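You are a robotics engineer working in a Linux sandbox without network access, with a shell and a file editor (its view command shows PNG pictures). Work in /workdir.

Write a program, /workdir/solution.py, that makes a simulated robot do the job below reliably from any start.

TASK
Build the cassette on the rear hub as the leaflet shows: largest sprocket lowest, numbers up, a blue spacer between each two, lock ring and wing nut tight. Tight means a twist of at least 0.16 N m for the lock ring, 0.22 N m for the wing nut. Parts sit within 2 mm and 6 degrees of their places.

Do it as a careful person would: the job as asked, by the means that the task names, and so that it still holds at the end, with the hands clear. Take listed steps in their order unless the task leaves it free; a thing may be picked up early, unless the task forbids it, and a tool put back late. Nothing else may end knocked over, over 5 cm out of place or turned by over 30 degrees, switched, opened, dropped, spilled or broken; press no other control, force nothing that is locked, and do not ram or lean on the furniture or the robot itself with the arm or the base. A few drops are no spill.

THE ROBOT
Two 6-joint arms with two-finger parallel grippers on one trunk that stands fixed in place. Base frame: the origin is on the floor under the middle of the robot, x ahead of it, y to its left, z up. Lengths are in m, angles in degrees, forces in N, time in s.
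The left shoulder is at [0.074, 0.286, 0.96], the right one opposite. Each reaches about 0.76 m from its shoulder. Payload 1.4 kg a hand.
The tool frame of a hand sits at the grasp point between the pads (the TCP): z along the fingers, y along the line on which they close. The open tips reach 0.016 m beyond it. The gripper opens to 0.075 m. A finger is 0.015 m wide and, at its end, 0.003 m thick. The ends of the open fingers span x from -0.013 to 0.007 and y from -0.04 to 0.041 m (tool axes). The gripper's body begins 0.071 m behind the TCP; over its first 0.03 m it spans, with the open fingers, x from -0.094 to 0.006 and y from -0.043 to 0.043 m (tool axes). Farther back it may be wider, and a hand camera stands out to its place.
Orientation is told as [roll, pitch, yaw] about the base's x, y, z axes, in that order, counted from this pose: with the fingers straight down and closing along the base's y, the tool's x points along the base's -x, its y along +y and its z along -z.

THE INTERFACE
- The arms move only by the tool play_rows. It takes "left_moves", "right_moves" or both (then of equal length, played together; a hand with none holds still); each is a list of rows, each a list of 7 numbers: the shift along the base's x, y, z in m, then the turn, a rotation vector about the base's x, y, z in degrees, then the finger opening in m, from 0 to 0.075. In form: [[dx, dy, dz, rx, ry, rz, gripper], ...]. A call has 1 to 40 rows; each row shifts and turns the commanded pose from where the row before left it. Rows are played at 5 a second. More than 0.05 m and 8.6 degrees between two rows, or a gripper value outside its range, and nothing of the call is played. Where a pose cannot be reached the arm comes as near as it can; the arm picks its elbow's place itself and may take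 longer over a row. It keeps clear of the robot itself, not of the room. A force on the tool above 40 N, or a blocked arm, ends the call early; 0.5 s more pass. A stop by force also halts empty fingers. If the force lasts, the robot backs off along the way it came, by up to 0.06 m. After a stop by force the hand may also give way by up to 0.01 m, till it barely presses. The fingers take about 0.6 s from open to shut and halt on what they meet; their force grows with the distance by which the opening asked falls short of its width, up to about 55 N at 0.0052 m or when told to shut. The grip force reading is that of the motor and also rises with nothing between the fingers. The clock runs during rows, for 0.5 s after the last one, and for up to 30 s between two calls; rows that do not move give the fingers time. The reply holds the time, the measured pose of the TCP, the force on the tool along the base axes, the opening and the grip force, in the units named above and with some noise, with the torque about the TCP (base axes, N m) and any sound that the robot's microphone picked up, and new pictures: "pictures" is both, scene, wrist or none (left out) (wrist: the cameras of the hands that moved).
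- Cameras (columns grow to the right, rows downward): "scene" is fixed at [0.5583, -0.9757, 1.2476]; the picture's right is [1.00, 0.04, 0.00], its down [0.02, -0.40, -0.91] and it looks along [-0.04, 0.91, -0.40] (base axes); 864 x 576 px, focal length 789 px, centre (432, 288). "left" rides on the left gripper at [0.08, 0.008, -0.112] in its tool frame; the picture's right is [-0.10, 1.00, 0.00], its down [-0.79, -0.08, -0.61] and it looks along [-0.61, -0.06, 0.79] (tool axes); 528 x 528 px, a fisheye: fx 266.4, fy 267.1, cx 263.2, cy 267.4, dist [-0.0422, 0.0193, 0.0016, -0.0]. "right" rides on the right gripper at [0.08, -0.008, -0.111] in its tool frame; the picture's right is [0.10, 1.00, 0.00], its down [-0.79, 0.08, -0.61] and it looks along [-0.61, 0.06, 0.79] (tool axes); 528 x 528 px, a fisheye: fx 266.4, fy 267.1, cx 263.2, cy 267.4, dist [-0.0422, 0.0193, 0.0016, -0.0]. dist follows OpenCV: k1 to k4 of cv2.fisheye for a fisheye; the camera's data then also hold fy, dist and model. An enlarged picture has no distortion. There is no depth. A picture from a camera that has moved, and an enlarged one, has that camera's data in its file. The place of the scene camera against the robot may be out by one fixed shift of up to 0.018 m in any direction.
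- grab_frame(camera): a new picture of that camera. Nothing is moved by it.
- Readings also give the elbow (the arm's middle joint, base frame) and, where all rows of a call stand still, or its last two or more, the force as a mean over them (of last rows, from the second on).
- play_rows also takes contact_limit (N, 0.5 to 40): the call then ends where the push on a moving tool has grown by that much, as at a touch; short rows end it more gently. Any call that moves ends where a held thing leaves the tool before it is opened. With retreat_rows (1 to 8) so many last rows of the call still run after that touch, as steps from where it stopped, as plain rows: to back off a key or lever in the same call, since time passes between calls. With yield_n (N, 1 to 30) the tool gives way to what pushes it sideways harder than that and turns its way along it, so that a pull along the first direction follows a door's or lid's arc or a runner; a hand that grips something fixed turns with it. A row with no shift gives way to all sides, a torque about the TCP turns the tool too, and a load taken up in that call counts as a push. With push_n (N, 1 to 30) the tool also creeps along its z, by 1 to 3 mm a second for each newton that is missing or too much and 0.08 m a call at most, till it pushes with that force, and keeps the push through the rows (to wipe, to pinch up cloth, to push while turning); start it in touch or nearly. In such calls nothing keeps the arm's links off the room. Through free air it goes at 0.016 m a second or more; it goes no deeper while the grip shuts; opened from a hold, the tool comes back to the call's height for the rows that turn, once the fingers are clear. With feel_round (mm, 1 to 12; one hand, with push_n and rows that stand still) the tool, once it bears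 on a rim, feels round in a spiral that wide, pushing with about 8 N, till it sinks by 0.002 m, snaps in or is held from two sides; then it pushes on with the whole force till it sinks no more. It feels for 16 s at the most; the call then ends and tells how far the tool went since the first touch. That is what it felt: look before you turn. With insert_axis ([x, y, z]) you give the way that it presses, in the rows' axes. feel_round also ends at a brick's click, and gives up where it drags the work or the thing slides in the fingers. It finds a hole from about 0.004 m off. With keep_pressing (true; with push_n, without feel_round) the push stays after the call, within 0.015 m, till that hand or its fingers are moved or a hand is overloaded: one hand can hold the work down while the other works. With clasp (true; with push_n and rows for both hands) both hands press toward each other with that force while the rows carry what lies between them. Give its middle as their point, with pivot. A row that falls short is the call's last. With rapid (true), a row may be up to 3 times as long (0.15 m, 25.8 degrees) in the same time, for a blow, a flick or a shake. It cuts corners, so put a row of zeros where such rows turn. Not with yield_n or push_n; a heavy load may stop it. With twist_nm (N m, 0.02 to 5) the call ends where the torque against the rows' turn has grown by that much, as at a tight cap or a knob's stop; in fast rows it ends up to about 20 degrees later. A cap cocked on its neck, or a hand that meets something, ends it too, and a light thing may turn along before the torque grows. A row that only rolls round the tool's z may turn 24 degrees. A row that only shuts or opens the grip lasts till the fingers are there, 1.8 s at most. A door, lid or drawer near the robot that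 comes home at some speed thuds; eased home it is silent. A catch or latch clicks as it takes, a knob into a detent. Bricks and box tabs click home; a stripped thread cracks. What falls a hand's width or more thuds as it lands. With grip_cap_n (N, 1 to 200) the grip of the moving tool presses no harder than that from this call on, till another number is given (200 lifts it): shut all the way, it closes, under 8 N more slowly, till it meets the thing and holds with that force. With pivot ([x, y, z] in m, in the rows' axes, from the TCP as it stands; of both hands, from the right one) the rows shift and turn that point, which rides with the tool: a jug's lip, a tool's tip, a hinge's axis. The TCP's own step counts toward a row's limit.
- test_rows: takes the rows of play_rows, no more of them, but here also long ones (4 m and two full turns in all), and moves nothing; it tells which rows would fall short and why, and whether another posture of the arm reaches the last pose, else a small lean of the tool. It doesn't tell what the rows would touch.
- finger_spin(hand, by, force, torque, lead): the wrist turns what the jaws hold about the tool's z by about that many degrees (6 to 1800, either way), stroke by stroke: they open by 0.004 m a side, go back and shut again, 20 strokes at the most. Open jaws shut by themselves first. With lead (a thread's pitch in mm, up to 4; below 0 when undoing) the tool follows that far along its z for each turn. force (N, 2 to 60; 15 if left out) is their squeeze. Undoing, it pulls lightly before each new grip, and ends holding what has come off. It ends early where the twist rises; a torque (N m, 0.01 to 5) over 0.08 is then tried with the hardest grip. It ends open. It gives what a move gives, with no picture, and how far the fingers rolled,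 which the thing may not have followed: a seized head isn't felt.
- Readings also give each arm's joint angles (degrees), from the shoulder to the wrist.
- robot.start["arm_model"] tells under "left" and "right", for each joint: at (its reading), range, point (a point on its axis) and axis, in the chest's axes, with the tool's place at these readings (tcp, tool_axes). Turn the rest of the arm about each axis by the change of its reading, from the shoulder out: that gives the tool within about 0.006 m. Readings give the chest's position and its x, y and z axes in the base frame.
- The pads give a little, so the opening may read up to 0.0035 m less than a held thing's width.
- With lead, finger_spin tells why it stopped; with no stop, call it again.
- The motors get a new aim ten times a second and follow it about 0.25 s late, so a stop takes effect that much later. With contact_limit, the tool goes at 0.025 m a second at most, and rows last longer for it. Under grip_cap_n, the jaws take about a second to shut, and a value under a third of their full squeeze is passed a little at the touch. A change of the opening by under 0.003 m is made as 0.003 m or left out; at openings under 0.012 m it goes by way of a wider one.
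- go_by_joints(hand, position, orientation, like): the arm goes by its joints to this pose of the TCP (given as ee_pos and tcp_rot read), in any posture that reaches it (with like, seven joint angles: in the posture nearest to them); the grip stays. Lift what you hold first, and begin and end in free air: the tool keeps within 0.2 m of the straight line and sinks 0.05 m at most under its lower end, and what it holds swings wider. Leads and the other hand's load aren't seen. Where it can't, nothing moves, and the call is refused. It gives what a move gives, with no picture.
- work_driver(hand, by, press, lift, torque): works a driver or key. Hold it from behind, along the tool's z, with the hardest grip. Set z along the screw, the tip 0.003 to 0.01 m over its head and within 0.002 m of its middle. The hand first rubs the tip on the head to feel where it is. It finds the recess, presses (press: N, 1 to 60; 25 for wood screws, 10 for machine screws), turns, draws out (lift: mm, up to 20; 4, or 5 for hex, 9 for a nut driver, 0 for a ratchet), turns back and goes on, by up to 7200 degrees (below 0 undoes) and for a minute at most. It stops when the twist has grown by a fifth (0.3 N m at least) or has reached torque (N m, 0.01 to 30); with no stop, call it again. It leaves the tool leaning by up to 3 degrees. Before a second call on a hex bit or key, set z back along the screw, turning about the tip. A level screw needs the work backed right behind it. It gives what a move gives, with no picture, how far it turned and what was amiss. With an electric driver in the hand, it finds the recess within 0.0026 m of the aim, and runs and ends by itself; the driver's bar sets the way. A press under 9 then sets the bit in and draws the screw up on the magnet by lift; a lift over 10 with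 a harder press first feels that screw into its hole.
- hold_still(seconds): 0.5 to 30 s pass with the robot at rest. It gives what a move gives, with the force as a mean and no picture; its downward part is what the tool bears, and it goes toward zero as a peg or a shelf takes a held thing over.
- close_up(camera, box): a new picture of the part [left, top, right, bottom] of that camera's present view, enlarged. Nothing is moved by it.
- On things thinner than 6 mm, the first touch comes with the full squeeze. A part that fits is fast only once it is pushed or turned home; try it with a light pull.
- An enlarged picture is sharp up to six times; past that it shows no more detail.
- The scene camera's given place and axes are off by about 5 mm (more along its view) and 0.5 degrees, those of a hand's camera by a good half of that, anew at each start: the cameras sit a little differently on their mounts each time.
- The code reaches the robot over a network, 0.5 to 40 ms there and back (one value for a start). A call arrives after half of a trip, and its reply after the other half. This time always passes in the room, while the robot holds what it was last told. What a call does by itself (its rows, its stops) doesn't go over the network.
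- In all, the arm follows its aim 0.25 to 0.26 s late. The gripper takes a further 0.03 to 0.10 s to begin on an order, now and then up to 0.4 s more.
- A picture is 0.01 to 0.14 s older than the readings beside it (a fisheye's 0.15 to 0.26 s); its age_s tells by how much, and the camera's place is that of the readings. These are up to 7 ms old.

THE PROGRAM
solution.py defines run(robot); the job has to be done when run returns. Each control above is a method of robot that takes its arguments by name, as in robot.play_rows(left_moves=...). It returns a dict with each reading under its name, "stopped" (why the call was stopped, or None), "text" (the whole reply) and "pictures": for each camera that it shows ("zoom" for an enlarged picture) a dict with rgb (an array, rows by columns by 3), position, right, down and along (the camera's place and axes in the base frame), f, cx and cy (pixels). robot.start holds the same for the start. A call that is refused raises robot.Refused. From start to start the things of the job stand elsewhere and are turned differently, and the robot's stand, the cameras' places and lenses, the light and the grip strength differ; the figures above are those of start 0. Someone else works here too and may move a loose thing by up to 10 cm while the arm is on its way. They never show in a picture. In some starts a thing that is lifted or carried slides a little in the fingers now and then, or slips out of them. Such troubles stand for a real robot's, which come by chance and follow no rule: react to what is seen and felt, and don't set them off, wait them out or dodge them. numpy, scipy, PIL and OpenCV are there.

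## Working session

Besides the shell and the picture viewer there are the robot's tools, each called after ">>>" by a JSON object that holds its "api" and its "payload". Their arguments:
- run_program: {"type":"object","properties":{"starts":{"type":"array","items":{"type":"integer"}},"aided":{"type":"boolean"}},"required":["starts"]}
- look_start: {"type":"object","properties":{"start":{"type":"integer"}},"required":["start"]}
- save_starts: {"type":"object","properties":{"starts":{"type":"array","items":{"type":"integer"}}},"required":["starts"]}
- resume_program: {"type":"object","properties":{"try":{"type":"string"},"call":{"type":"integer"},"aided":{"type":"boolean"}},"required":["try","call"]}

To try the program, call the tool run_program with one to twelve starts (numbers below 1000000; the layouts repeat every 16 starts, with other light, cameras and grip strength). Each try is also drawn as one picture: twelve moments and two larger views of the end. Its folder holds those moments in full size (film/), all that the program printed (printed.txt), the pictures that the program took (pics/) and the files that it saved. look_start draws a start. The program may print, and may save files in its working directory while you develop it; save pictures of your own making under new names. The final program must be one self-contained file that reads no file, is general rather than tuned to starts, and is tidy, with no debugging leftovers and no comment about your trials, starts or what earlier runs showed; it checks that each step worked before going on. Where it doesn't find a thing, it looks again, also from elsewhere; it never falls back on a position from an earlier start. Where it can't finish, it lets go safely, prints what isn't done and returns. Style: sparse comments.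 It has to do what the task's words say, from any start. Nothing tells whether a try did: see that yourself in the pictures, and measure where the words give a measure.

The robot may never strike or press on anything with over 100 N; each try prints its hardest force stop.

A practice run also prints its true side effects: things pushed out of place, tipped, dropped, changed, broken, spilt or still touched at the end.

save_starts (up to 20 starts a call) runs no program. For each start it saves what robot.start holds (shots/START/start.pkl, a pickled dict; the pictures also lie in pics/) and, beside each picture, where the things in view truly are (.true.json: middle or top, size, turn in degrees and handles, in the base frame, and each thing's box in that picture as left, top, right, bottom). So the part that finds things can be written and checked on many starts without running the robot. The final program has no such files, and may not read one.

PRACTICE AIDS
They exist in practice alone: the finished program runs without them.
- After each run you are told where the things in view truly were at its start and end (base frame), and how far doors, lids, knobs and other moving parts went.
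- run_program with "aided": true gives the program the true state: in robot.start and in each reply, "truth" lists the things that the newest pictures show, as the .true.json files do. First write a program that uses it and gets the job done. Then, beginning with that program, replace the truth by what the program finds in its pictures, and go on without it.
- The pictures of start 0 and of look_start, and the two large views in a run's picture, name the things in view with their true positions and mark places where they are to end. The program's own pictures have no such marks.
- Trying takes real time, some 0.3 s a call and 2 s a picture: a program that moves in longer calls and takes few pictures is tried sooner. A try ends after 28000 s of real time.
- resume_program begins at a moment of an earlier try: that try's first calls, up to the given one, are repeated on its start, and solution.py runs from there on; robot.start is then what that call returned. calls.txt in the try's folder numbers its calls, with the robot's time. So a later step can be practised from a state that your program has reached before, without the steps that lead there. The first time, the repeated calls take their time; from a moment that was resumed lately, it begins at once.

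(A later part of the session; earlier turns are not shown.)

```bash
cd /workdir && cat src/m_build.py src/c_parts.py src/e_room.py; cat exp/e21.py; cat devhead.py; cat mk.sh
```

```text
# ---------------------------------------------------------------- the job

class Builder(Screwer):
    """delivered: whether the part has been on its way to the hub. expected: its pose there."""

    delivered, expected = False, None

    def fetch(self):
        """Takes the part from where it lies and lets it go on the hub; gives the pose that it should have there."""
        part = self.part
        if not self.plan():
            self.move_within_reach()
            return None
        log('=====', part.name, self.arm.name, 'lean %.0f' % np.degrees(np.arccos(-self.hold.tool.R[2, 2])), 'yaw', self.yaw, 'slant', self.slant)
        self.pick()
        self.delivered = True
        self.bring()
        if is_wide(part) or self.slant:
            return self.hang()
        if part.name == "lock ring":
            self.set_on()
        else:
            self.slide_on(self.sight, unit(self.site.R.T @ (self.site.p - self.arm.base) * [1, 1, 0]))
        self.let_go()
        return self.at(part.thread.start if part.thread else part.seat)

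    def places_to_look(self):
        """Sets of poses that the part may have on the hub, the likeliest first."""
        part = self.part
        if self.expected:
            yield [self.expected]
        if part.thread:
            yield [turn for z in (part.seat, part.thread.start) for turn in part.turned(flat(z * Z), apart=2.5 * MM)]
        for first, last in ((-50, 50), (50, 180), (180, 310)) if not part.mouth else ():
            side, tilts = self.plan_side(), np.arange(4, min(self.hanging(0).tilt + 13, 53), 5)
            yield [self.hanging(side + turn, tilt) for tilt in tilts[::-1] for turn in np.arange(first, last, 260 / tilt)]
        yield [flat(z * Z, self.yaw).turned(10 * axis) for z in np.linspace(part.seat, part.mouth, 5) for axis in (0 * Z, *RING)]

    def inspect(self):
        """The part's pose in the hub's frame, or None if it is not on the hub."""
        for guesses in self.places_to_look():
            found = self.observe(guesses, 7 * MM, turned=True)
            if found and self.on_axis(found).p[2] > self.part.seat - 2 * MM:
                return found
        return None

    def search_bench(self):
        near, self.last_seen = self.last_seen, None
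        self.survey([part for part in self.to_do if part.pose is None], near)

    def advance(self):
        """Takes the next step with the part; tells whether it is in its place."""
        part = self.part
        if part.pose is not None:
            self.expected = self.fetch()
            return False
        found = self.inspect() if self.delivered else None
        if found is None:
            log('NOT ON HUB')
            self.search_bench()
            return False
        centred = self.on_axis(found)
        log('SEAT', part.name, brief(centred.shifted(-part.seat * Z)))
        if part.thread and self.is_on_thread(centred):
            centred = self.screw(flat(centred.p[2] * Z, centred.yaw))
        elif part.thread or abs(centred.p[2] - part.seat) > 1.3 * MM or centred.tilt > 3.5:
            self.expected = found
            if is_wide(part):
                self.lay_on(found)
                self.expected = self.at(part.seat)
            else:
                part.pose = self.hub @ found
            return False
        part.place = flat(part.seat * Z, centred.yaw)
        return True

    def free_hand(self):
        """Lets go of whatever is held, where that does no harm, and draws back."""
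        arm = self.arm
        if arm is None:
            return
        arm.rest_aim()
        if len(arm.load) and self.hold.by_faces:
            return self.draw_out()
        if len(arm.load) and arm.width > self.hold.width - 8 * MM:
            at = self.site.inv @ arm.pose @ self.held
            if at.p[2] > AXLE_TOP + 5 * MM or norm(at.p[:2]) > 0.02:
                return self.put_down(self.source)
        arm.release(max(arm.opening, self.hold.opening))
        arm.glide(arm.target.shifted(ABOVE * Z), 0.3)

    def mount(self, part):
        self.part, self.expected, self.delivered, self.tried, failures, clear = part, None, False, [], 0, True
        for _ in range(30):
            try:
                if not clear:
                    self.free_hand()
                    if self.delivered:
                        self.check_hub()
                    clear = True
                if self.advance():
                    self.built.append(part)
                    return
            except Failed as trouble:
                log('TROUBLE', trouble)
                failures, clear = failures + (3 if "cannot find" in str(trouble) else 1), False
                if failures > 8:
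                    raise
        raise Failed(f"the {part.name} does not stay in its place")

    def stand_back(self):
        for move in (self.free_hand, *[functools.partial(self.park, arm) for arm in self.arms.values()]):
            try:
                move()
            except Failed as trouble:
                print("Cannot stand back:", trouble)


def run(robot):
    builder = Builder(robot)
    try:
        builder.survey(builder.parts)
        for part in builder.parts:
            builder.mount(part)
        print("The cassette is built.")
    except Exception as trouble:
        print(f"Stopped: {trouble}. Not done:", ", ".join(part.name for part in builder.to_do))
    builder.stand_back()


# ---------------------------------------------------------------- the parts

TOOTH = (0, 0.08, 0.16, 0.24, 0.32, 0.425, 0.5), (-3.85, -3.7, -3.25, -2.35, -0.7, 2.1, 2.25)
SPLINE = 40.0
Thread = collections.namedtuple("Thread", "start pitch tight")


def notched(count, width, radius, notch):
    """Radii of a circle with evenly spread notches, the first on the x axis."""
    return np.where(abs(radius * sin(wrap(ANGLES, 360 / count))) < width / 2, notch, radius)


def oblong(length, width):
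    return 0.5 / np.maximum(abs(cos(ANGLES)) / length, abs(sin(ANGLES)) / width)


def blueness(rgb):
    return np.log((2 * rgb[..., 2] + 16) / (rgb[..., 0] + rgb[..., 1] + 16))


class Part:
    """Its frame lies in the middle of its underside.

    seat: its height on the hub (mm), from the top of the freehub. mouth: the height at which it begins to go on.
    period: the turn after which its outline repeats, 0 if it is round.
    stand: how far over the table it is laid out (mm).
    pose: where it lies, if that is known. place: its pose in the hub's frame, once it is fitted.
    """

    likely = 0.36

    def __init__(self, name, bodies, seat, period=0.0, stand=21.0, colour=None, mouth=0.0, thread=None):
        self.name, self.shape, self.seat, self.period = name, Shape(bodies), seat * MM, period
        self.radius, self.height, self.stand, self.colour = bodies[0].radius, bodies[0].high, stand * MM, colour
        self.outline, self.repeat, self.mouth, self.thread = self.shape, period, mouth * MM, thread
        self.pose, self.place, self.disturbed = None, None, False
        rim = heading(np.arange(0, 360, 30)) * self.radius
        self.hull = np.vstack([rim, rim + Z * self.height] + [b.points for b in bodies if isinstance(b, Block)])
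        self.middle = Z * self.hull[:, 2].max() / 2
        self.face = heading(np.arange(0, 360, 15)) * (bodies[0].bore.radius.max() + 1.4 * MM) + Z * self.height

    def turned(self, pose, doubt=180.0, apart=1.4 * MM):
        """The pose in each turn that needs trying when its own is known to within so many degrees."""
        half = min(doubt, self.period / 2)
        count = int(np.radians(half) * self.shape.radius / apart + 0.5)
        return [pose @ flat(0 * Z, k * half / (count + 0.5)) for k in range(-count, count + 1)]

    def either_way_up(self, pose):
        return [pose]

    def nearest(self, pose, other):
        """Of the turns that leave it as it is, the one nearest to another pose."""
        off = (pose.inv @ other).yaw
        return pose @ flat(0 * Z, off - wrap(off, self.repeat) if self.repeat else off)

    def spots(self, view, point, count):
        """Where it may lie round a point of an overhead view: (match, guesses)."""
        guesses = self.turned(flat(point), apart=2.5 * MM)
        return [(match, self.turned(pose)) for match, pose in search(view, self.outline, guesses, 0.075, count=count)
                if match > self.likely and self.has_colour(view, pose)]

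    def stands_out(self, view, pose):
        """Whether it has its look as it lies on the bench."""
        return self.has_colour(view, pose)

    def has_colour(self, view, pose):
        if self.colour is None:
            return True
        rgb = sample(view.rgb, view.project(pose @ self.face)[None])[0].astype(float)
        return np.mean(self.colour(*rgb.T)) > 0.5

    def find(self, views, guesses, radius, tilt, others=()):
        """Its fit, when nothing sure is known of its turn."""
        return locate(views, self.outline, guesses, radius, (tilt, tilt, 8 if self.period else 0.01), others)


class Sprocket(Part):
    likely = 0.24

    def __init__(self, teeth, seat):
        pitch = 360 / teeth
        circle = 6.35 / sin(pitch / 2)
        rim = circle + np.interp(abs(wrap(ANGLES, pitch)) / pitch, *TOOTH)
        holes = [((circle - 13.25) * heading(a), 4.2) for a in range(10, 360, 40) if teeth > 20]
        super().__init__(f"{teeth}-tooth sprocket", [Prism(0, 1.8, rim, notched(9, 4.4, 17.6, 16.3), holes)], seat, pitch)
        self.teeth, self.outline, self.repeat = teeth, Shape([Prism(0, 1.8, rim)]), 360 / np.gcd(teeth, 9)

    @property
    def railed(self):
        """Whether it lies on rails whose corners reach its rim."""
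        return 16 <= self.teeth <= 21 and not self.disturbed

    def find(self, views, guesses, radius, tilt, others=()):
        """Fits the teeth, then tries each of them for the one at which the splines begin."""
        pose = super().find(views, guesses, radius, tilt, others).pose
        turns = [pose @ flat(0 * Z, k * self.period) for k in range(self.teeth // np.gcd(self.teeth, 9))]
        pose = max(turns, key=lambda turn: agreement(views[0], self.shape, turn, others))
        return Fit(views, self.shape, pose, [2 * MM] * 3 + [tilt, tilt, 2], others, spans=(3, 2))


class Tall(Part):
    """A part that may have fallen over. tone: 1 if it is bluer than the wood, -1 if yellower."""

    def __init__(self, name, bodies, seat, period, stand, tone, mouth, thread=None):
        super().__init__(name, bodies, seat, period, stand, mouth=mouth, thread=thread)
        self.tone = tone

    def either_way_up(self, pose):
        return [pose] if self.period else [pose, pose @ Pose(self.height * Z, rot(180 * X))]

    def postures(self, point):
        middle = Pose(-self.middle)
        tips = [(45, 0), (68, 0), (90, 0), (90, 17), (90, -17), (112, 0)] if self.period else [(90, 0)]
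        return self.turned(flat(point) @ middle, apart=2.5 * MM) + [
            flat(point, yaw) @ Pose(R=rot(X * tip) @ rot(Z * roll)) @ middle
            for tip, roll in tips for yaw in range(0, 360 if self.period else 180, 15)]

    def spots(self, view, point, count):
        tone = blueness(cv2.GaussianBlur(view.smooth, (0, 0), 1))
        wood = tone[(view.smooth[..., 0] > view.smooth[..., 1]) & (tone < -0.25)]
        odd = (tone - np.median(np.r_[wood, 0])) * self.tone > 0.22
        odd = cv2.morphologyEx(odd.astype(np.uint8), cv2.MORPH_OPEN, np.ones((4, 4)))
        _, _, boxes, middles = cv2.connectedComponentsWithStats(cv2.dilate(odd, np.ones((5, 5))))
        size, found = view.pixel_size(point), []
        for box, middle in zip(boxes[1:], middles[1:]):
            off = (middle - view.project(point)) * [size, -size]
            fill = box[4] * size ** 2 / (self.shape.radius * 2 * self.hull[:, 2].max())
            if abs(off).max() < 0.075 and 0.25 < fill < 2 and box[2:4].max() * size < 2 * self.shape.radius + 0.025:
                found.append((0.2 - abs(off).max(), self.postures(point + np.r_[off, 0.01])))
        return found

    def stands_out(self, view, pose):
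        inside = pose @ (np.vstack([0.7 * self.radius * RING + Z * self.height * share for share in (0.3, 0.7)]))
        around = pose @ self.middle + (self.shape.radius + 0.01) * heading(np.arange(0, 360, 15))
        inside, around = (np.median(blueness(sample(view.smooth, view.project(p)[None]))) for p in (inside, around))
        return (inside - around) * self.tone > 0.2

    def find(self, views, guesses, radius, tilt, others=()):
        slack = (12, 12, 12 if self.period else 0.01)
        return locate(views, self.shape, guesses, radius, slack, others, tries=6)


def all_parts():
    parts = [Part("spoke guard", [Prism(0, 2, 68.5, 17.6)], -38)]
    for k, teeth in enumerate((32, 28, 24, 21, 18, 16, 14, 12)):
        if k:
            parts.append(Part("spacer", [Prism(0, 3, 21.0, 17.6, step=0.7, bevel=0.5)], 4.73 * k - 38.95, stand=23,
                              colour=lambda r, g, b: b > 0.95 * r))
        parts.append(Sprocket(teeth, 4.73 * k - 36))
    ring = [Prism(0, 8.9, 20.2 + 0.42 * cos(30 * ANGLES), 10.45, step=0.7), Prism(-4.2, 0, 14.0, 10.45, levels=(0,))]
    wing = zip((7.7, 20.85, 22.35, 24.6, 24, 21.8, 16.65, 14.7, 7.7), (2.1, 8.8, 10.65, 19.6, 21.7, 22.9, 22.95, 22, 11.3))
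    wing = np.array([(r, y, z) for r, z in wing for y in (-1.76, 1.76)])
    nut = [Prism(0, 12, 9.3, 5.5, step=0.5, bevel=0.2), Block(wing), Block(wing * [-1, 1, 1])]
    return parts + [
        Part("lock ring", ring, 1.3, 12, stand=13, colour=lambda r, g, b: r - g > 2 * (g - b) + 15, mouth=5.5,
             thread=Thread(5.5 * MM, 1.05 * MM, 0.16)),
        Tall("sleeve", [Prism(0, 25.6, 8.4, 5.5, step=0.5, bevel=0.25)], -8.5, 0, stand=3, tone=-1, mouth=28.5),
        Part("washer", [Prism(0, 2, 10.9, 5.45, step=0.5, bevel=0.3)], 17, stand=22, mouth=28.5),
        Tall("wing nut", nut, 19, 180, stand=9, tone=1, mouth=28.5, thread=Thread(25.2 * MM, 1.0 * MM, 0.22))]


AXLE_TOP, HUB_HEIGHT = 0.0285, 0.15
AXLE = [Prism(-8, 26.2, 4.93, levels=()), Prism(26.2, 28.5, 4.05, step=0.4, levels=(1,))]
FREEHUB = [Prism(-38, -1.5, notched(9, 5.7, 17.4, 15.0), step=0.7), Prism(-38, -12, 16.0, levels=(0,)),
           Prism(-12, 0, 16.0, 13.6, levels=(1,), bevel=0.45)]
SPOKES = [(24.5 * heading(a), 1.25) for a in np.arange(16) * 22.5]
FLANGE = [Prism(-43.6, -38, 21.03), Prism(-46.9, -43.6, 29.05, holes=SPOKES)]
BARREL = [Prism(-98, -46.8, 17.0, levels=()), Prism(-130, -101.3, 19.0, levels=())]
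FOOT = Prism(-150, -130, oblong(130, 100), step=3, levels=(1,), bevel=0.5)
LOWER = [Prism(-101.3, -98, 29.05, holes=SPOKES), FOOT]
HUB_POSTS = (0, 0, 5, 0, 28), (0, 0, 17.5, -38, 0), (0, 0, 30, -130, -38), (0, 0, 82, -150, -130)
HEAD = np.vstack([0.02 * RING - 0.03 * Z, AXLE_TOP * Z])
RIBS = Shape(FREEHUB[:1], [*AXLE, *FREEHUB[1:], *FLANGE])


def green_feet(view, point):
    """Green oblongs in an overhead view that may be the hub's foot: (misfit, pose of the hub)."""
    red, green, blue = view.smooth.transpose(2, 0, 1)
    mask = ((green > 1.12 * red + 2) & (green > blue)).astype(np.uint8)
    size, found = view.pixel_size(point), []
    for outline in cv2.findContours(mask, cv2.RETR_EXTERNAL, cv2.CHAIN_APPROX_SIMPLE)[0]:
        middle, sides, angle = cv2.minAreaRect(outline)
        misfit = norm(np.sort(sides) * size - [0.10, 0.13])
        if misfit < 0.05:
            at = point + np.r_[(middle - view.project(point)) * [size, -size], -FOOT.high]
            found.append((misfit, flat(at, -angle)))
    return found


# ---------------------------------------------------------------- the hand, in tool axes

TIP = [(4.5, 0, 16), (-5, 0, 16), (4.5, 2.9, 16), (-5, 2.9, 16), (5, 0, -4), (-21.5, 0, -4), (5, 7.3, -4), (-21.5, 4, -4)]
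ROOT = [(5, 0, -3), (-20, 0, -3), (5, 7.2, -3), (-20, 4, -3), (6, 0, -66), (-74, 0, -66), (6, 25, -66), (-74, 10, -66)]
TIPS, ROOTS = ({s: Block(np.array(corners) * [1, s, 1], 0.3) for s in (1, -1)} for corners in (TIP, ROOT))
PALM = [Block(itertools.product((-94, 6), (-43, 43), (-101, -60)), 3),
        Block([(-44 + 32 * cos(a), 32 * sin(a), z) for a in range(0, 360, 45) for z in (-200, -101)], 3)]
CAMERA = [Block(itertools.product((76, 100), (-14, 14), (-136, -109)), 3),
          Block(itertools.product((-12, 76), (-5, 5), (-130, -120)), 3)]
CORNER = np.array([6.8, 0.0, 16.2]) * MM


def hand_shape(width):
    tips, roots = ([Placed(blocks[s], Pose(Y * s * width / 2)) for s in (1, -1)] for blocks in (TIPS, ROOTS))
    return Shape(tips, roots + PALM)


def hand_points(width):
    fingers = [blocks[s].points + Y * s * width / 2 for blocks in (TIPS, ROOTS) for s in (1, -1)]
    return np.vstack(fingers + [block.points for block in PALM + CAMERA])


# ---------------------------------------------------------------- keeping clear

PLATFORM_FRONT, PLATFORM_TOP = 0.165, 0.89
BOWS = (0, 0), (8, 0), (8, 8), (16, 0), (16, 16), (28, 10), (28, 28), (45, 20), (45, 45)


def arm_balls(base, q, opening, load=np.zeros((0, 3))):
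    """Rows of x, y, z and radius that stand for the hand, its load and the arm's links."""
    pose, (_, elbow, bend, wrist) = forward(base, q)
    points = pose @ np.vstack([hand_points(opening), load])
    drum = wrist + 0.06 * np.cross(unit(wrist - bend), heading(q[0] + 90))
    links = np.vstack([np.linspace(elbow, bend, 7), wrist, drum])
    return np.vstack([np.c_[points, np.zeros(len(points))], np.c_[links, np.full(len(links), 0.042)]])


def balls_of(arm):
    return arm_balls(arm.base, arm.joints(arm.pose), arm.width, arm.load)


class Room:
    """What an arm must not meet: the table, the robot's platform, upright posts and balls."""

    def __init__(self, table, posts, balls):
        self.table, self.posts, self.balls = table, np.reshape(posts, (-1, 5)), balls

    def gap(self, balls):
        p, r = balls[:, :3], balls[:, 3]
        gap = np.minimum(p[:, 2] - self.table, np.maximum(p[:, 0] - PLATFORM_FRONT, p[:, 2] - PLATFORM_TOP))
        if len(self.posts):
            radius, low, high = self.posts[:, 2:].T
            out = cdist(p[:, :2], self.posts[:, :2]) - radius
            gap = np.minimum(gap, np.maximum(out, np.maximum(low - p[:, 2:], p[:, 2:] - high)).min(1))
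        if len(self.balls):
            gap = np.minimum(gap, (cdist(p, self.balls[:, :3]) - self.balls[:, 3]).min(1) - 0.015)
        return (gap - r).min()

    def fits(self, arm, pose, opening):
        """Degrees that the joints have to spare at a pose, and the gap left there."""
        q, spare = inverse(arm.base, pose)
        return spare, self.gap(arm_balls(arm.base, q, opening, arm.load)) if spare > 0 else -1.0

    def route(self, arm, goal, margin=0.025):
        """A clear way to the goal, or None."""
        start = arm.target
        gaps = [self.gap(arm_balls(arm.base, arm.joints(end), arm.width, arm.load)) for end in (start, goal)]
        for way in ways(arm.base, start, goal) if gaps[1] >= 0 else ():
            poses = [forward(arm.base, q)[0] for q in way]
            needs = (min(margin, gaps[0] + 0.15 * norm(pose.p - start.p) - 0.003,
                         gaps[1] + 0.15 * norm(pose.p - goal.p) - 0.003) for pose in poses)
            if all(self.gap(arm_balls(arm.base, q, arm.width, arm.load)) > need for q, need in zip(way, needs)):
                return poses
        return None


def ways(base, start, goal):
    """Ways by the joints, ever more bowed up and back, and upright at the lower end."""
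    for (lift, fold), rise in itertools.product(BOWS, (0, 0.06, 0.12)):
        top = min(start.p[2], goal.p[2]) + rise
        up, down = ([inverse(base, end.shifted(Z * h)) for h in np.arange(0, max(top - end.p[2], 0) + MM, 0.015)]
                    for end in (start, goal))
        if all(spare > 2 for _, spare in up[1:] + down[1:]):
            a, b = up[-1][0], down[-1][0]
            t = np.linspace(0, 1, 3 + int(abs(b - a).max() + 2 * lift) // 4)[1:-1, None]
            bow = (1 - abs(2 * t - 1) ** 3) * [0, -lift - fold / 2, fold, lift - fold / 2, 0, 0]
            across = np.clip(a + t * (b - a) + bow, np.minimum(LOW + 3, b), np.maximum(HIGH - 3, b))
            yield [q for q, _ in up[1:]] + list(across) + [q for q, _ in down[::-1]]


def lookouts(arm, point, distances, elevations, turns, dips, rolls=(0,)):
    """Poses from which the camera sees a point; dip is how far off the fingers' direction."""
    bearing = azimuth(point - arm.base)
    for distance, elevation, turn, dip, roll in itertools.product(distances, elevations, turns, dips, rolls):
        ray = heading(bearing + turn) * cos(elevation) - Z * sin(elevation)
        R = rot(ray * roll) @ attitude(bearing + turn, 90 - elevation - dip)
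        yield Pose(point - distance * ray - R @ arm.mount.p, R)
def run(robot):
    robot=dev_start(robot); b=restore(Builder) if CK else Builder(robot)
    try:
        if b.hub is None: b.survey(b.parts)
        for p in b.parts[len(b.built):UPTO]:
            checkpoint(b,'p%d'%len(b.built))
            b.mount(p)
        checkpoint(b,'p%d'%len(b.built))
    except Exception: log(traceback.format_exc())
    log('RESULT',len(b.built))
    b.stand_back()
UPTO=20


# ---- dev helpers
import pickle, io, sys, base64, zlib, time, traceback
np.set_printoptions(precision=2, suppress=True, linewidth=200)
_known = {}; _first = {}
_log = open('log.txt', 'w'); _pics = {}; _keepalive = []
class Counting:
    def __init__(self, robot): self.__dict__.update(r=robot, n=0, k=0, clock=0, start=robot.start, Refused=robot.Refused, last=None)
    def __getattr__(self, name):
        f = getattr(self.r, name)
        def call(**k):
            self.n += 1; r = f(**k); self.clock = r.get('clock', self.clock); self.last = r
            for p in (r.get('pictures') or {}).values(): self.k += 1; _pics[id(p['rgb'])] = (self.k, p['rgb'])
            for old in list(_pics)[:-30]: del _pics[old]
            for t in r.get('truth') or []:
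                c = np.array(t['centre']); known = _known.setdefault(t['name'], [])
                if (c[2] < .785 or 'hub' in t['name']) and not any(norm(c - k) < .005 for k in known):
                    if self.clock > 50 and not any(abs(c[2] - .763) < .003 and _first.get(t['name'], 0) < (7 if t['name'] == 'spacer' else 1) for _ in [0]): log('TRUTH', t['name'], c * 1000, t.get('yaw'))
                    known.append(c); _first[t['name']] = _first.get(t['name'], 0) + 1
            if r.get('stopped'): log('   STOPPED', name, r['stopped'])
            if 'ound' in r.get('text', '') and 'sound' in r.get('text', '').lower(): log('   SOUND', [l for l in r['text'].split('\n') if 'sound' in l.lower()])
            return r
        return call
ROBOT = None
def log(*a): print('[p%d %.1fs]' % (ROBOT.k, ROBOT.clock) if ROBOT else '', *a, file=_log, flush=True)
def brief(p): return '%s yaw %.1f tilt %s' % (p.p * 1000, p.yaw, rotvec(swing(Z, p.R[:, 2]))[:2])
class Pk(pickle.Pickler):
    def persistent_id(self, o):
        if isinstance(o, type) and globals().get(o.__name__) is o: return ('cls', o.__name__)
        if isinstance(o, Counting): return ('robot', 0)
        if isinstance(o, np.ndarray) and o.ndim == 3 and o.dtype == np.uint8: return ('pic', _pics.get(id(o), (0,))[0])
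_recf = open('rec.pkl', 'wb'); _rec = Pk(_recf)
def record(tag, **k):
    d = dict(tag=tag, n=ROBOT.n, **k); _rec.dump(d); _recf.flush()
_locate = locate
def locate(views, shape, guess, *a, **k):
    f = _locate(views, shape, guess, *a, **k)
    fr = sys._getframe(1); record('locate', where=fr.f_code.co_name + '<' + fr.f_back.f_code.co_name, views=[slim(v) for v in views], shape=shape, guess=guess, a=a, k=k, pose=f.pose, score=f.score)
    return f
def slim(v):
    d = dict(v.__dict__); d['rgb'] = _pics.get(id(v.rgb), (0,))[0]; d.pop('smooth'); return d
def dev_start(robot):
    global ROBOT
    ROBOT = Counting(robot); return ROBOT
def true_pose(robot, name):
    t = [t for t in robot.start['truth'] if name in t['name']][0]
    return flat([*t['centre'][:2], t['foot_top_z'][0]], t['yaw'])
def state(b):
    for p in b.parts: log('   ', p.name, brief(p.pose) if p.pose is not None else None)
    log('    hub', brief(b.hub) if b.hub is not None else None, [a.offset[3:] for a in b.arms.values()])
def dump_state(b, name='state.pkl'):
    d = dict(parts=[None if p.pose is None else (p.pose.p, p.pose.R) for p in b.parts], hub=None if b.hub is None else (b.hub.p, b.hub.R), built=len(b.built),
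             arms={n: dict(base=a.base, offset=a.offset, tilt_info=a.tilt_info, tilt_sum=a.tilt_sum, mount=(a.mount.p, a.mount.R), given=(a.given_mount.p, a.given_mount.R), mount_score=a.mount_score,
                           lens={k: v for k, v in a.lens.items() if k != 'rgb'}, read=(a.read.p, a.read.R), aim=(a.aim.p, a.aim.R), opening=a.opening, width=a.width) for n, a in b.arms.items()}, n=ROBOT.n)
    pickle.dump(d, open(name, 'wb'))
DEV_EYE = False
class Ck(pickle.Pickler):
    def persistent_id(self, o):
        if isinstance(o, type) and globals().get(o.__name__) is o: return ('cls', o.__name__)
        if isinstance(o, Counting): return ('robot', 0)
        if isinstance(o, Part): return ('part', self.parts.index(o))
        if isinstance(o, np.ndarray) and o.ndim == 3 and o.dtype == np.uint8: return ('zeros', o.shape)
def checkpoint(b, tag):
    f = io.BytesIO(); p = Ck(f); p.parts = b.parts
    p.dump((b.__dict__, [(q.pose, (q.disturbed, q.place)) for q in b.parts], ROBOT.n))
    open('ck_%d_%s.pkl' % (ROBOT.n, tag.replace(' ', '')), 'wb').write(f.getvalue()); log('CK', ROBOT.n, tag)
def restore(cls, data=None):
    best = None
    for k, c in enumerate([data] if data else [base64.b64decode(c) for c in CK]):
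        parts = all_parts()
        class U(pickle.Unpickler):
            def persistent_load(self, k): return {'cls': lambda: globals()[k[1]], 'robot': lambda: ROBOT, 'part': lambda: parts[k[1]], 'zeros': lambda: np.zeros(k[1], np.uint8)}[k[0]]()
        d, ps, n = U(io.BytesIO(c)).load()
        e = sum(norm(a.read.p - ROBOT.start[h + '_ee_pos']) for h, a in d['arms'].items())
        if best is None or e < best[0]: best = e, d, ps, n, parts
    e, d, ps, n, parts = best
    b = cls(RealStart(d)); b.__dict__.update(d)
    for q, (pose, (q.disturbed, q.place)) in zip(parts, ps): q.pose = pose
    ROBOT.n = n; ROBOT.k = int('zoom' in (ROBOT.start.get('pictures') or {})); ROBOT.clock = ROBOT.start.get('clock', 0)
    return b
class RealStart:
    def __init__(self, d):
        self.start = dict(ROBOT.start, pictures={h: a.lens for h, a in d['arms'].items()})
        self.start.setdefault('chest position', np.zeros(3)); self.start.setdefault('chest axes', np.eye(3))
        for h in HANDS:
            for k, v in (('_tcp_rot', [0, 0, 0]), ('_ee_pos', [.3, 0, 1]), ('_width', .07), ('_wrist_force', [0] * 3), ('_wrist_torque', [0] * 3)): self.start.setdefault(h + k, v)
CK = []
#!/bin/sh
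# mk.sh exp.py [checkpoint files] : build an experiment solution
cd /workdir; cat src/[a-x]_*.py devhead.py "$1" > solution.py; shift
for f in "$@"; do echo "CK.append('$(base64 -w0 $f)')" >> solution.py; done
python3 -c "import ast;ast.parse(open('solution.py').read())"
```

```bash
cd /workdir && cat src/a_kin.py src/b_vision.py; cat ed.py; cat exp/e22.py; cat c.sh lg.sh
```

```text
"""Builds the cassette on the rear hub. Lengths are in metres, angles in degrees."""
import collections
import functools
import itertools

import cv2
import numpy as np
from scipy.spatial import ConvexHull
from scipy.spatial.distance import cdist

MM = 0.001
X, Y, Z = np.eye(3)
HANDS = ("left", "right")
OTHER = {"left": "right", "right": "left"}
SIDE = {"left": 1.0, "right": -1.0}


class Failed(Exception):
    """A step did not work."""


# ---------------------------------------------------------------- geometry

def norm(v):
    return float(np.linalg.norm(v))


def unit(v):
    return v / (np.linalg.norm(v, axis=-1, keepdims=True) + 1e-12)


def sin(a):
    return np.sin(np.radians(a))


def cos(a):
    return np.cos(np.radians(a))


def atan(y, x):
    return np.degrees(np.arctan2(y, x))


def wrap(a, period=360.0):
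    return (a + period / 2) % period - period / 2


def heading(a):
    return np.stack([cos(a), sin(a), 0.0 * np.asarray(a)], -1)


def azimuth(v):
    return atan(v[1], v[0])


def rot(v):
    return cv2.Rodrigues(np.radians(np.asarray(v, float)))[0]


def rotvec(m):
    v = np.array([m[2, 1] - m[1, 2], m[0, 2] - m[2, 0], m[1, 0] - m[0, 1]]) / 2
    angle = atan(norm(v), (np.trace(m) - 1) / 2)
    return unit(v) * angle if angle < 170 else np.degrees(cv2.Rodrigues(m)[0].ravel())


def swing(a, b):
    """The shortest turn that brings direction a to direction b."""
    c = np.cross(a, b)
    return rot(unit(c) * atan(norm(c), a @ b))


class Pose:
    def __init__(self, p=(0.0, 0.0, 0.0), R=None):
        self.p = np.array(p, float)
        self.R = np.eye(3) if R is None else np.array(R, float)

    def __matmul__(self, other):
        if isinstance(other, Pose):
            return Pose(self.p + self.R @ other.p, self.R @ other.R)
        return np.asarray(other) @ self.R.T + self.p

    @property
    def inv(self):
        return Pose(-self.R.T @ self.p, self.R.T)

    @property
    def yaw(self):
        return azimuth(swing(self.R[:, 2], Z) @ self.R[:, 0])

    @property
    def tilt(self):
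        return atan(norm(self.R[:2, 2]), self.R[2, 2])

    def shifted(self, d):
        return Pose(self.p + d, self.R)

    def turned(self, v, about=None):
        m = rot(v)
        about = self.p if about is None else about
        return Pose(about + m @ (self.p - about), m @ self.R)


def flat(p, yaw=0.0):
    return Pose(p, rot(Z * yaw))


RING = heading(np.arange(0, 360, 45))
DOWN = np.diag([-1.0, 1.0, -1.0])


def attitude(bearing, lean, roll=0.0):
    """Tool axes: fingers leaning forward from straight down, toward a bearing."""
    return rot(Z * bearing) @ rot(-Y * lean) @ DOWN @ rot(Z * roll)


# ---------------------------------------------------------------- the arm's joints

UPPER, FORE, FORE_RISE, LINK, SHOULDER_OUT = 0.264, 0.2523, 13.76, 0.074, 0.02
WRIST = np.array([-0.044, 0.0, -0.1663])
LOW = np.array([-140.0, -88, 14, -88, -80, -118])
HIGH = np.array([140.0, 118, 175, 88, 80, 118])
STIFFNESS = np.array([80.0, 80, 80, 30, 12, 12])


def forward(base, q):
    """TCP pose, and the shoulder, elbow and two wrist points."""
    out, fore, pitch = heading(q[0]), FORE_RISE + 90 - q[1] - q[2], q[1] + q[2] + q[3] - 90
    shoulder = base + SHOULDER_OUT * out
    elbow = shoulder + UPPER * (sin(q[1]) * out + cos(q[1]) * Z)
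    bend = elbow + FORE * (cos(fore) * out + sin(fore) * Z)
    wrist = bend + LINK * (cos(pitch) * out - sin(pitch) * Z)
    R = attitude(q[0], 90 - pitch) @ rot(-X * q[4]) @ rot(Z * q[5])
    return Pose(wrist - R @ WRIST, R), np.array([shoulder, elbow, bend, wrist])


def inverse(base, pose):
    """Joint angles for a TCP pose, and how many degrees they have to spare."""
    w = pose @ WRIST - base
    bearing = azimuth(w)
    out, along = heading(bearing), pose.R[:, 2]
    pitch = atan(-along[2], along @ out)
    r = norm(w[:2]) - SHOULDER_OUT - LINK * cos(pitch)
    h = w[2] + LINK * sin(pitch)
    c = (r * r + h * h - UPPER ** 2 - FORE ** 2) / (2 * UPPER * FORE)
    knee = np.degrees(np.arccos(np.clip(c, -1, 1)))
    lift = atan(r, h) - atan(FORE * sin(knee), UPPER + FORE * cos(knee))
    m = attitude(bearing, 90 - pitch).T @ pose.R
    q = np.array([bearing, lift, knee + FORE_RISE, pitch - lift - knee - FORE_RISE + 90,
                  atan(m[1, 2], m[2, 2]), atan(-m[0, 1], m[0, 0])])
    return q, min((q - LOW).min(), (HIGH - q).min(), (knee - 20) / 2 - 200 * max(0, c - 1))


def bent(base, pose, force, at):
    """Where to send the TCP so that, held at this pose, it exerts this force at a point."""
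    q, at = inverse(base, pose)[0], pose.inv @ at
    levers = np.array([forward(base, q + d)[0] @ at - forward(base, q - d)[0] @ at for d in np.eye(6)]) / np.radians(2)
    return forward(base, q + np.degrees(levers @ force / STIFFNESS))[0]


# ---------------------------------------------------------------- pictures

class View:
    """A picture and the pose of its camera."""

    def __init__(self, picture, pose):
        self.rgb, self.pose = picture["rgb"], pose
        self.smooth = cv2.GaussianBlur(self.rgb.astype(np.float32), (0, 0), 0.8)
        self.focal = np.array([picture["f"], picture.get("fy", picture["f"])])
        self.centre = np.array([picture["cx"], picture["cy"]])
        self.dist = picture["dist"] if picture.get("model") == "fisheye" else None

    def project(self, points):
        d = self.pose.inv @ points
        if self.dist is None:
            scale = 1 / np.maximum(d[..., 2], MM)
        else:
            r = np.hypot(d[..., 0], d[..., 1]) + 1e-12
            t = np.arctan2(r, d[..., 2])
            scale = t * np.polyval([*self.dist[::-1], 1], t * t) / r
        return d[..., :2] * scale[..., None] * self.focal + self.centre

    def shows(self, px, margin=2):
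        size = np.array(self.rgb.shape[1::-1])
        return ((px > margin) & (px < size - 1 - margin)).all(-1)

    def pixel_size(self, point):
        across = self.pose.R[:, 0] if self.dist is None else unit(np.cross(point - self.pose.p, self.pose.R[:, 1]))
        return MM / norm(self.project(point + MM * across) - self.project(point))

    def grain(self, shrink):
        """Edge direction as a doubled angle, of length near 1 where there is a clear edge."""
        image = cv2.resize(np.sqrt(self.rgb.astype(np.float32)) * 16, None, fx=shrink, fy=shrink,
                           interpolation=cv2.INTER_AREA)
        gx, gy = (cv2.Sobel(image, -1, k, 1 - k) / 8 for k in (1, 0))
        field = np.dstack([(gx * gx - gy * gy).sum(2), (2 * gx * gy).sum(2)])
        return cv2.GaussianBlur(field / ((gx * gx + gy * gy).sum(2, keepdims=True) + 60), (0, 0), 0.8)


def overhead(view, centre, half, pixel=0.7 * MM):
    """The view as a camera in the same place would give it, looking straight down."""
    offsets = np.arange(-half, half, pixel)
    px = view.project(centre + offsets[None, :, None] * X - offsets[:, None, None] * Y)
    foot = (view.pose.p - centre) / pixel
    return View({"rgb": sample(view.rgb, px), "f": foot[2], "cx": half / pixel + foot[0], "cy": half / pixel - foot[1]},
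                Pose(view.pose.p, np.diag([1.0, -1.0, -1.0])))


def camera_pose(picture):
    axes = np.array([picture["right"], picture["down"], picture["along"]], float).T
    u, _, vt = np.linalg.svd(axes)
    return Pose(picture["position"], u @ vt)


def sample(image, px):
    px = px.astype(np.float32)
    return cv2.remap(image, px[..., 0], px[..., 1], cv2.INTER_LINEAR, borderMode=cv2.BORDER_REPLICATE)


# ---------------------------------------------------------------- shapes

ANGLES = np.arange(0, 360, 0.25)


class Outline:
    """A closed curve, given by its radius (mm) at each of ANGLES."""

    def __init__(self, radius, step=1.0):
        self.radius = (radius + 0 * ANGLES) * MM
        curve = heading(ANGLES) * self.radius[:, None]
        curve = np.vstack([curve, curve[:1]])
        run = np.r_[0, np.linalg.norm(np.diff(curve, axis=0), axis=1).cumsum()]
        at = np.linspace(0, run[-1], int(run[-1] / (step * MM)), endpoint=False)
        before, self.points, after = (
            np.stack([np.interp(at + d, run, c, period=run[-1]) for c in curve.T], -1)
            for d in (-0.4 * MM, 0, 0.4 * MM))
        self.out = unit(np.cross(after - before, Z))
        smooth = np.linalg.norm(after - before, axis=1) > 0.75 * MM
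        self.points, self.out = self.points[smooth], self.out[smooth]

    def beyond(self, points):
        """How far the points lie outside, radially."""
        k = np.rint(atan(points[..., 1], points[..., 0]) * 4).astype(int) % len(ANGLES)
        return np.hypot(points[..., 0], points[..., 1]) - self.radius[k]


class Prism:
    """A body round the z axis between two heights (mm), perhaps with a bore, holes and bevelled edges."""

    def __init__(self, low, high, rim, bore=None, holes=(), step=1.0, levels=(0, 1), bevel=0.0):
        self.low, self.high, self.levels, self.bevel = low * MM, high * MM, levels, bevel * MM
        self.rim = Outline(rim, step)
        self.bore = None if bore is None else Outline(bore, min(step, 0.7))
        self.radius = self.rim.radius.max()
        self.holes = [(np.array(at) * MM, Outline(r, step)) for at, r in holes]

    def hides(self, points, eye):
        ray = eye - points
        rise = np.where(abs(ray[:, 2]) < 1e-9, 1e-9, ray[:, 2])
        skin = 0.1 * MM + self.bevel
        t = np.sort([(self.low + skin - points[:, 2]) / rise, (self.high - skin - points[:, 2]) / rise], 0)
        run = (ray[:, :2] ** 2).sum(1) + 1e-12
        middle, half = -(points[:, :2] * ray[:, :2]).sum(1) / run, self.radius / np.sqrt(run)
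        first = np.maximum.reduce([t[0], middle - half, 0 * run])
        last = np.minimum.reduce([t[1], middle + half, 1 + 0 * run])
        way = points + np.linspace(first, last, 13)[..., None] * ray
        solid = self.rim.beyond(way) < -0.1 * MM
        if self.bore is not None:
            solid &= self.bore.beyond(way) > 0.1 * MM
        return solid.any(0) & (first < last)

    def edges(self, eye):
        """Edge points, their directions, and the way out of the body where it ends there."""
        curves = [(self.rim.points, self.rim.out)] + [(at + h.points, -h.out) for at, h in self.holes]
        if self.bore is not None:
            curves.append((self.bore.points, -self.bore.out))
        points, out = (np.vstack(c) for c in zip(*curves))
        along, facing = np.cross(Z, out), ((eye - points) * out).sum(1) > 0
        found = [np.zeros((0, 9))]
        for level in self.levels:
            z, up = (self.low, self.high)[level], 2 * level - 1
            face = (eye[2] - z) * up > 0
            keep = facing | face
            way = np.where((facing != face)[:, None], unit(out + up * Z), 0)
            on_wall = (facing != face) & ((((eye - points - z * Z) * way).sum(1) > 0) == face)
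            inset = np.where(on_wall[:, None], up * Z, out) * self.bevel
            found.append(np.hstack([points + z * Z - inset, along, way])[keep])
        if self.high - self.low > 4 * MM:
            rim = heading(ANGLES) * self.rim.radius[:, None]
            side = wrap(atan(eye[1] - rim[:, 1], eye[0] - rim[:, 0]) - azimuth(eye))
            heights = np.arange(self.low + MM, self.high - 0.9 * MM, 0.7 * MM)[:, None]
            for k in (side.argmin(), side.argmax()):
                found.append(np.r_[rim[k], Z, unit(rim[k])] + heights * np.r_[Z, np.zeros(6)])
        return np.vstack(found)


class Block:
    """A convex body with these corners (mm); only its outline is looked for."""

    def __init__(self, corners, step=0.5):
        hull = ConvexHull(np.array(list(corners)) * MM)
        self.planes, rows, faces = hull.equations, [], []
        for face, neighbours in enumerate(hull.neighbors):
            for k, other in enumerate(neighbours):
                a, b = hull.points[np.delete(hull.simplices[face], k)]
                pair = self.planes[[face, other], :3]
                if other > face and pair[0] @ pair[1] < 0.9999:
                    for t in np.arange(0.4 * MM, norm(b - a) - 0.3 * MM, step * MM):
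                        rows.append(np.r_[a + t * unit(b - a), unit(b - a), unit(pair.sum(0))])
                        faces.append((face, other))
        self.rows, self.faces = np.array(rows), np.array(faces)
        self.radius = np.hypot(*hull.points[:, :2].T).max()
        self.points = np.vstack([hull.points, self.rows[::round(12 / step), :3]])

    def hides(self, points, eye):
        here = points @ self.planes[:, :3].T + self.planes[:, 3] + 0.1 * MM
        rate = (eye - points) @ self.planes[:, :3].T + 1e-12
        t = -here / rate
        return np.where(rate < 0, t, 0).max(1).clip(0) < np.where(rate > 0, t, 1).min(1).clip(None, 1)

    def edges(self, eye):
        front = (self.planes @ np.r_[eye, 1] > 0)[self.faces]
        return self.rows[front[:, 0] != front[:, 1]]


class Placed:
    """A body at a pose within a shape."""

    def __init__(self, body, pose):
        self.body, self.pose, self.back, self.radius = body, pose, pose.inv, body.radius

    def hides(self, points, eye):
        return self.body.hides(self.back @ points, self.back @ eye)

    def edges(self, eye):
        e = self.body.edges(self.back @ eye)
        return np.hstack([self.pose @ e[:, :3], e[:, 3:6] @ self.pose.R.T, e[:, 6:] @ self.pose.R.T])


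class Shape:
    """Bodies that belong together; the hidden ones only block the view."""

    def __init__(self, bodies, hidden=()):
        self.bodies, self.solids = bodies, [*bodies, *hidden]
        self.radius = max(body.radius for body in bodies)

    def hides(self, points, eye):
        hidden = np.zeros(len(points), bool)
        for body in self.solids:
            hidden[~hidden] = body.hides(points[~hidden], eye)
        return hidden

    def edges(self, view, pose, others=()):
        """What the view should show: points in the shape's frame, pixels, normals, which are outline."""
        eye = pose.inv @ view.pose.p
        e = np.vstack([body.edges(eye) for body in self.bodies])
        e = e[view.shows(view.project(pose @ e[:, :3]))]
        e = e[~self.hides(e[:, :3], eye)]
        for shape, at in others:
            e = e[~shape.hides(at.inv @ pose @ e[:, :3], at.inv @ view.pose.p)]
        px = view.project(pose @ e[:, :3])
        along, out = (view.project(pose @ (e[:, :3] + 0.1 * MM * e[:, k:k + 3])) - px for k in (3, 6))
        normal = unit(along[:, ::-1] * [1, -1])
        side = (normal * out).sum(1)
        return e[:, :3], px, normal * np.where(side < 0, -1, 1)[:, None], abs(side) > 1e-9


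# ---------------------------------------------------------------- fitting shapes to pictures

def correlate(field, px, normal):
    """How well the edges match the field, for each shift."""
    low = np.floor(px.min(0)).astype(int)
    at = np.rint(px - low).astype(int)
    template = np.zeros((*(at.max(0) + 1)[::-1], 2), np.float32)
    doubled = np.stack([normal[:, 0] ** 2 - normal[:, 1] ** 2, 2 * normal[:, 0] * normal[:, 1]], -1)
    np.add.at(template, (at[:, 1], at[:, 0]), doubled / len(px))
    return cv2.matchTemplate(field, template, cv2.TM_CCORR)


def summits(score, count, apart):
    """The highest points of a map, as (value, pixel)."""
    score = score.copy()
    for _ in range(count):
        _, best, _, at = cv2.minMaxLoc(score)
        cv2.circle(score, at, int(apart), -1, -1)
        yield best, np.array(at)


def search(view, shape, guesses, radius, others=(), count=1):
    """Slides each guess across the view; gives (match, pose) where they match best, the best first."""
    size = view.pixel_size(guesses[0].p)
    shrink = min(1.0, size / (0.45 * MM))
    reach, field = int(radius / size * shrink) + 2, view.grain(shrink)
    field = np.pad(field, ((reach + 2, reach + 2),) * 2 + ((0, 0),))
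    found = []
    for guess in guesses:
        _, px, normal, _ = shape.edges(view, guess, others)
        if len(px) < 20:
            continue
        px = (px + 0.5) * shrink - 0.5
        low, high = np.floor(px.min(0)).astype(int) + 2, np.rint(px.max(0)).astype(int) + 2 * reach + 3
        score = correlate(field[low[1]:high[1], low[0]:high[0]], px, normal)
        across = view.pose.R.T[:2] * MM
        gain = view.project(guess.p + across) - view.project(guess.p)
        for best, at in summits(score, count, shape.radius / size * shrink):
            found.append((best, guess.shifted(np.linalg.solve(gain.T, (at - reach) / shrink) @ across)))
    return sorted(found, key=lambda f: -f[0])


def edge_peaks(image, px, normal, span):
    """Along each normal: the offsets of the edges met, and their strength."""
    steps = np.arange(-span - 1, span + 1.1, 0.5)
    line = px[:, None] + steps[:, None] * normal[:, None]
    along = normal[:, None, ::-1] * [1, -1]
    across = sample(image, line + 0.5 * normal[:, None]) - sample(image, line - 0.5 * normal[:, None])
    slant = sample(image, line + 0.5 * along) - sample(image, line - 0.5 * along)
    s = np.linalg.norm(across, axis=2)
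    before, here, after = s[:, :-2], s[:, 1:-1], s[:, 2:]
    peak = (here > before) & (here >= after) & (np.linalg.norm(slant, axis=2)[:, 1:-1] < 0.5 * here)
    offset = steps[1:-1] + 0.25 * (before - after) / np.minimum(before + after - 2 * here, -1e-6)
    return np.where(peak, offset, 0), np.where(peak, here ** 2 / (here ** 2 + 40), 0)


def agreement(view, shape, pose, others=()):
    """How well the shape's edges meet those in the view, as it stands."""
    _, px, normal, _ = shape.edges(view, pose, others)
    if not len(px):
        return 0.0
    offset, strength = edge_peaks(view.smooth, px, normal, 3)
    return (strength / (1 + (offset / 1.2) ** 2)).max(1).mean()


class Fit:
    """The pose at which a shape's edges meet those in the views.

    loose: how far the guess may be out, in m along and in degrees about its own axes.
    score: the share of the edges that were found. doubt: the covariance of the position.
    """

    def __init__(self, views, shape, guess, loose, others=(), spans=(8, 5, 3, 2, 2), start=None):
        self.pose, self.score, self.doubt = start or guess, 0.0, np.eye(3)
        self.guess, self.prior, self.swell = guess, np.diag(1 / np.r_[loose, 0.5] ** 2), 0.0
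        for span in spans:
            edges = [shape.edges(view, self.pose, others) for view in views]
            if min(len(e[0]) for e in edges) < 12:
                self.score = 0.0
                return
            peaks = [edge_peaks(view.smooth, e[1], e[2], span) for view, e in zip(views, edges)]
            offset, strength = (np.vstack(p) for p in zip(*peaks))
            outline = np.hstack([e[3] for e in edges])
            for width in (0.6 * span, 0.45 * span, 0.35 * span):
                self.step(views, edges, offset, strength, outline, width)

    def step(self, views, edges, offset, strength, outline, width):
        def shown(pose):
            return np.hstack([((v.project(pose @ p) - px) * n).sum(1) for v, (p, px, n, _) in zip(views, edges)])

        def moved(x):
            return self.pose @ Pose(x[:3], rot(x[3:6]))

        now, nudge = shown(self.pose), np.r_[[0.01 * MM] * 3, [0.02] * 3]
        slope = np.stack([(shown(moved(d)) - now) / d.sum() for d in np.diag(nudge)] + [outline], -1)
        miss = offset - (now + self.swell * outline)[:, None]
        weight = strength / (1 + (miss / width) ** 2) ** 2
        rows, best = np.arange(len(now)), weight.argmax(1)
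        miss, weight = miss[rows, best], weight[rows, best] * np.where(outline, 1.0, 0.4)
        close = (abs(miss) < 1.0) * np.minimum(1, 3 * strength[rows, best])
        self.score = float(np.average(close, weights=np.where(outline, 1.0, 0.4)))
        off = self.guess.inv @ self.pose
        weighted = slope.T * weight / (2 * width ** 2)
        info = weighted @ slope + self.prior
        x = np.linalg.solve(info, weighted @ miss - self.prior @ np.r_[off.p, rotvec(off.R), self.swell])
        self.doubt = self.pose.R @ np.linalg.inv(info)[:3, :3] @ self.pose.R.T
        self.pose, self.swell = moved(x), self.swell + x[6]


def locate(views, shape, guesses, radius, slack=(1, 1, 1), others=(), tries=3, rise=None):
    """The best fit within a radius of any of the guesses, turned from it by about the slack, raised by about the rise."""
    ray = guesses[0].p - views[0].pose.p
    pace = max(np.clip(1.2 * MM * norm(ray) / shape.radius, 3 * MM, 10 * MM), len(guesses) * radius / 60)
    depths = np.arange(-int(radius / pace), int(radius / pace) + 1) * pace
    starts = search(views[0], shape, [g.shifted(unit(ray) * d) for d in depths for g in guesses], radius, others)
    starts = [start for _, start in starts]

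    def fit_from(start, **options):
        guess = min(guesses, key=lambda g: norm(g.R - start.R))
        return Fit(views, shape, guess, [radius, radius, rise or radius, *slack], others, start=start, **options)

    fits = [fit_from(start) for start in starts[:tries]]
    for start in guesses[:1] + starts[:2 + len(guesses) // 20]:
        if not any(fit.score > 0.7 for fit in fits):
            fits.append(fit_from(start, spans=(20, 14, 10, 7, 5, 3, 2, 2)))
    return max(fits, key=lambda fit: fit.score)
def sub(p,a,b):
    p='/workdir/src/'+p; s=open(p).read(); assert s.count(a)==1,(p,a,s.count(a)); open(p,'w').write(s.replace(a,b))
def span(p,a,z,b):
    p='/workdir/src/'+p; s=open(p).read(); i=s.index(a); j=s.index(z,i) if z else len(s); open(p,'w').write(s[:i]+b+s[j:])
def run(robot):
    robot=dev_start(robot); b=restore(Builder) if CK else Builder(robot)
    try:
        if b.hub is None: b.survey(b.parts)
        for k in range(16,20):
            p=b.parts[k]
            if p in b.built: continue
            checkpoint(b,'p%d'%k)
            b.mount(p)
        checkpoint(b,'p20')
    except Exception: log(traceback.format_exc())
c () 
{ 
    W=${W:-120} ./lg.sh $1 "${4:-settle| site }" | sed -n "/$2/,/$3/p" | sed -E 's/ hub \[[^]]*\]//; s/\[p([0-9]+) [0-9.]+s\]/\1/; s/yaw //; s/tilt //'
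}
#!/bin/sh
# lg.sh run [grep -v pattern]
grep -v -E '^\s+(\^|~|File|[a-z_.]+\(|raise)' runs/$1/log.txt | grep -v -E "${2:-zzzz}" | sed -E 's/ +/ /g; s/\[ /[/g; s/ \]/]/g' | cut -c1-${W:-190}
```

```bash
cd /workdir && for r in runs/045_*; do echo $r; awk '/=====/{name=$4" "$5" "$6" "$7" "$8; n=0} /sank/{s=$0} /held/{n++; if(n==1) print name, "|", s, "|", $0}' $r/log.txt | grep -v -E "^(spoke|32|28|24|21|18|16|lock|sleeve|wing)" | sed -E 's/ +/ /g; s/\[p[0-9]+ [0-9.]+s\]//g; s/yaw.*corner/ corner/' | sed -E 's/held [0-9.]+ //' | tail -5 | cut -c1-190; done 2>&1 | head -50
```

```text
runs/045_start336
runs/045_start337
runs/045_start338
spacer left lean 36  corner [-1.92 0.96 -5.26]
14-tooth sprocket left lean 16 |  sank True [ 0.14 0.51 -1.4 -0.08 -0.15 0. ] |  [-1.34 0.38 -0.05]  corner [-0.91 -5.04 -3.77]
spacer left lean 24  corner [-2.91 1.82 -3.16]
12-tooth sprocket left lean 48 |  sank True [ 0.07 -0.02 -1.23 0.3 0.05 0.04] |  [-1.17 0.91 -0.27]  corner [ 1.42 -1.22 -3.38]
washer left lean 16  corner [-5.55 4.84 -3.45]
runs/045_start341
12-tooth sprocket right lean 48 |  sank True [ 0.02 -0.57 -1.26 0.2 -0.21 0.25] |  [0.7 0.28 0.14]  corner [-0.51 -0.79 -3.77]
12-tooth sprocket left lean 16 |  sank True [-0.31 0.55 -0.67 0.22 -0.34 0.09] |  [-0.13 -0.13 1.66]  corner [-0.9 5.45 -4.57]
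12-tooth sprocket left lean 16 |  sank True [ 0.1 0.46 0.04 0.5 -0.27 -0.04] |  [-0.4 -3.05 5.49]  corner [-0.22 6.51 -9.49]
12-tooth sprocket left lean 16 |  sank True [-0.29 0.4 -0.52 0.21 -0.18 0.14] |  [-0.7 -0.03 1.64]  corner [-0.56 4.8 -4.01]
washer left lean 16  corner [-3.31 3.96 -4.14]
runs/045_start342
runs/045_start343
runs/045_start344
12-tooth sprocket right lean 48 |  sank True [-0.66 -0.82 -0.96 -0.15 0.19 -0.08] |  [0.8 0.08 0.22]  corner [-1.5 -0.53 -3.62]
12-tooth sprocket right lean 44 |  sank True [ 0.14 2.34 0.01 -0.01 -0.37 0.33] |  [ 0.44 0.48 -0.58]  corner [ 0.39 1.6 -2.58]
12-tooth sprocket left lean 16 |  sank True [-0.62 -0.25 0.19 0.65 -0.29 -0.11] |  [0.16 1.4 1.87]  corner [ 4.32 1.87 -4.03]
12-tooth sprocket left lean 16 |  sank True [ 0.69 0.18 0.14 0.34 -0.37 0.02] |  [ 1.03 -0.62 1.54]  corner [ 2.26 3.82 -3.67]
washer left lean 16  corner [-3.9 4.7 -3.71]
runs/045_start345
spacer right lean 48  corner [-1.83 -0.64 -2.97]
14-tooth sprocket left lean 24 |  sank True [ 0.51 -1.27 -0.37 -0.38 -0.51 -0.2 ] |  [ 1.32 -1.02 0.69]  corner [-1.87 -0.76 -3.45]
spacer right lean 48  corner [ 0.66 -0.15 -3.3 ]
12-tooth sprocket right lean 44 |  sank True [ 0.34 -1.04 0.01 -0.04 -0.09 -0.28] |  [-0.86 -1.71 0.48]  corner [ 0.46 0.67 -2.87]
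washer left lean 24  corner [ 0.25 -0.28 -2.37]
```

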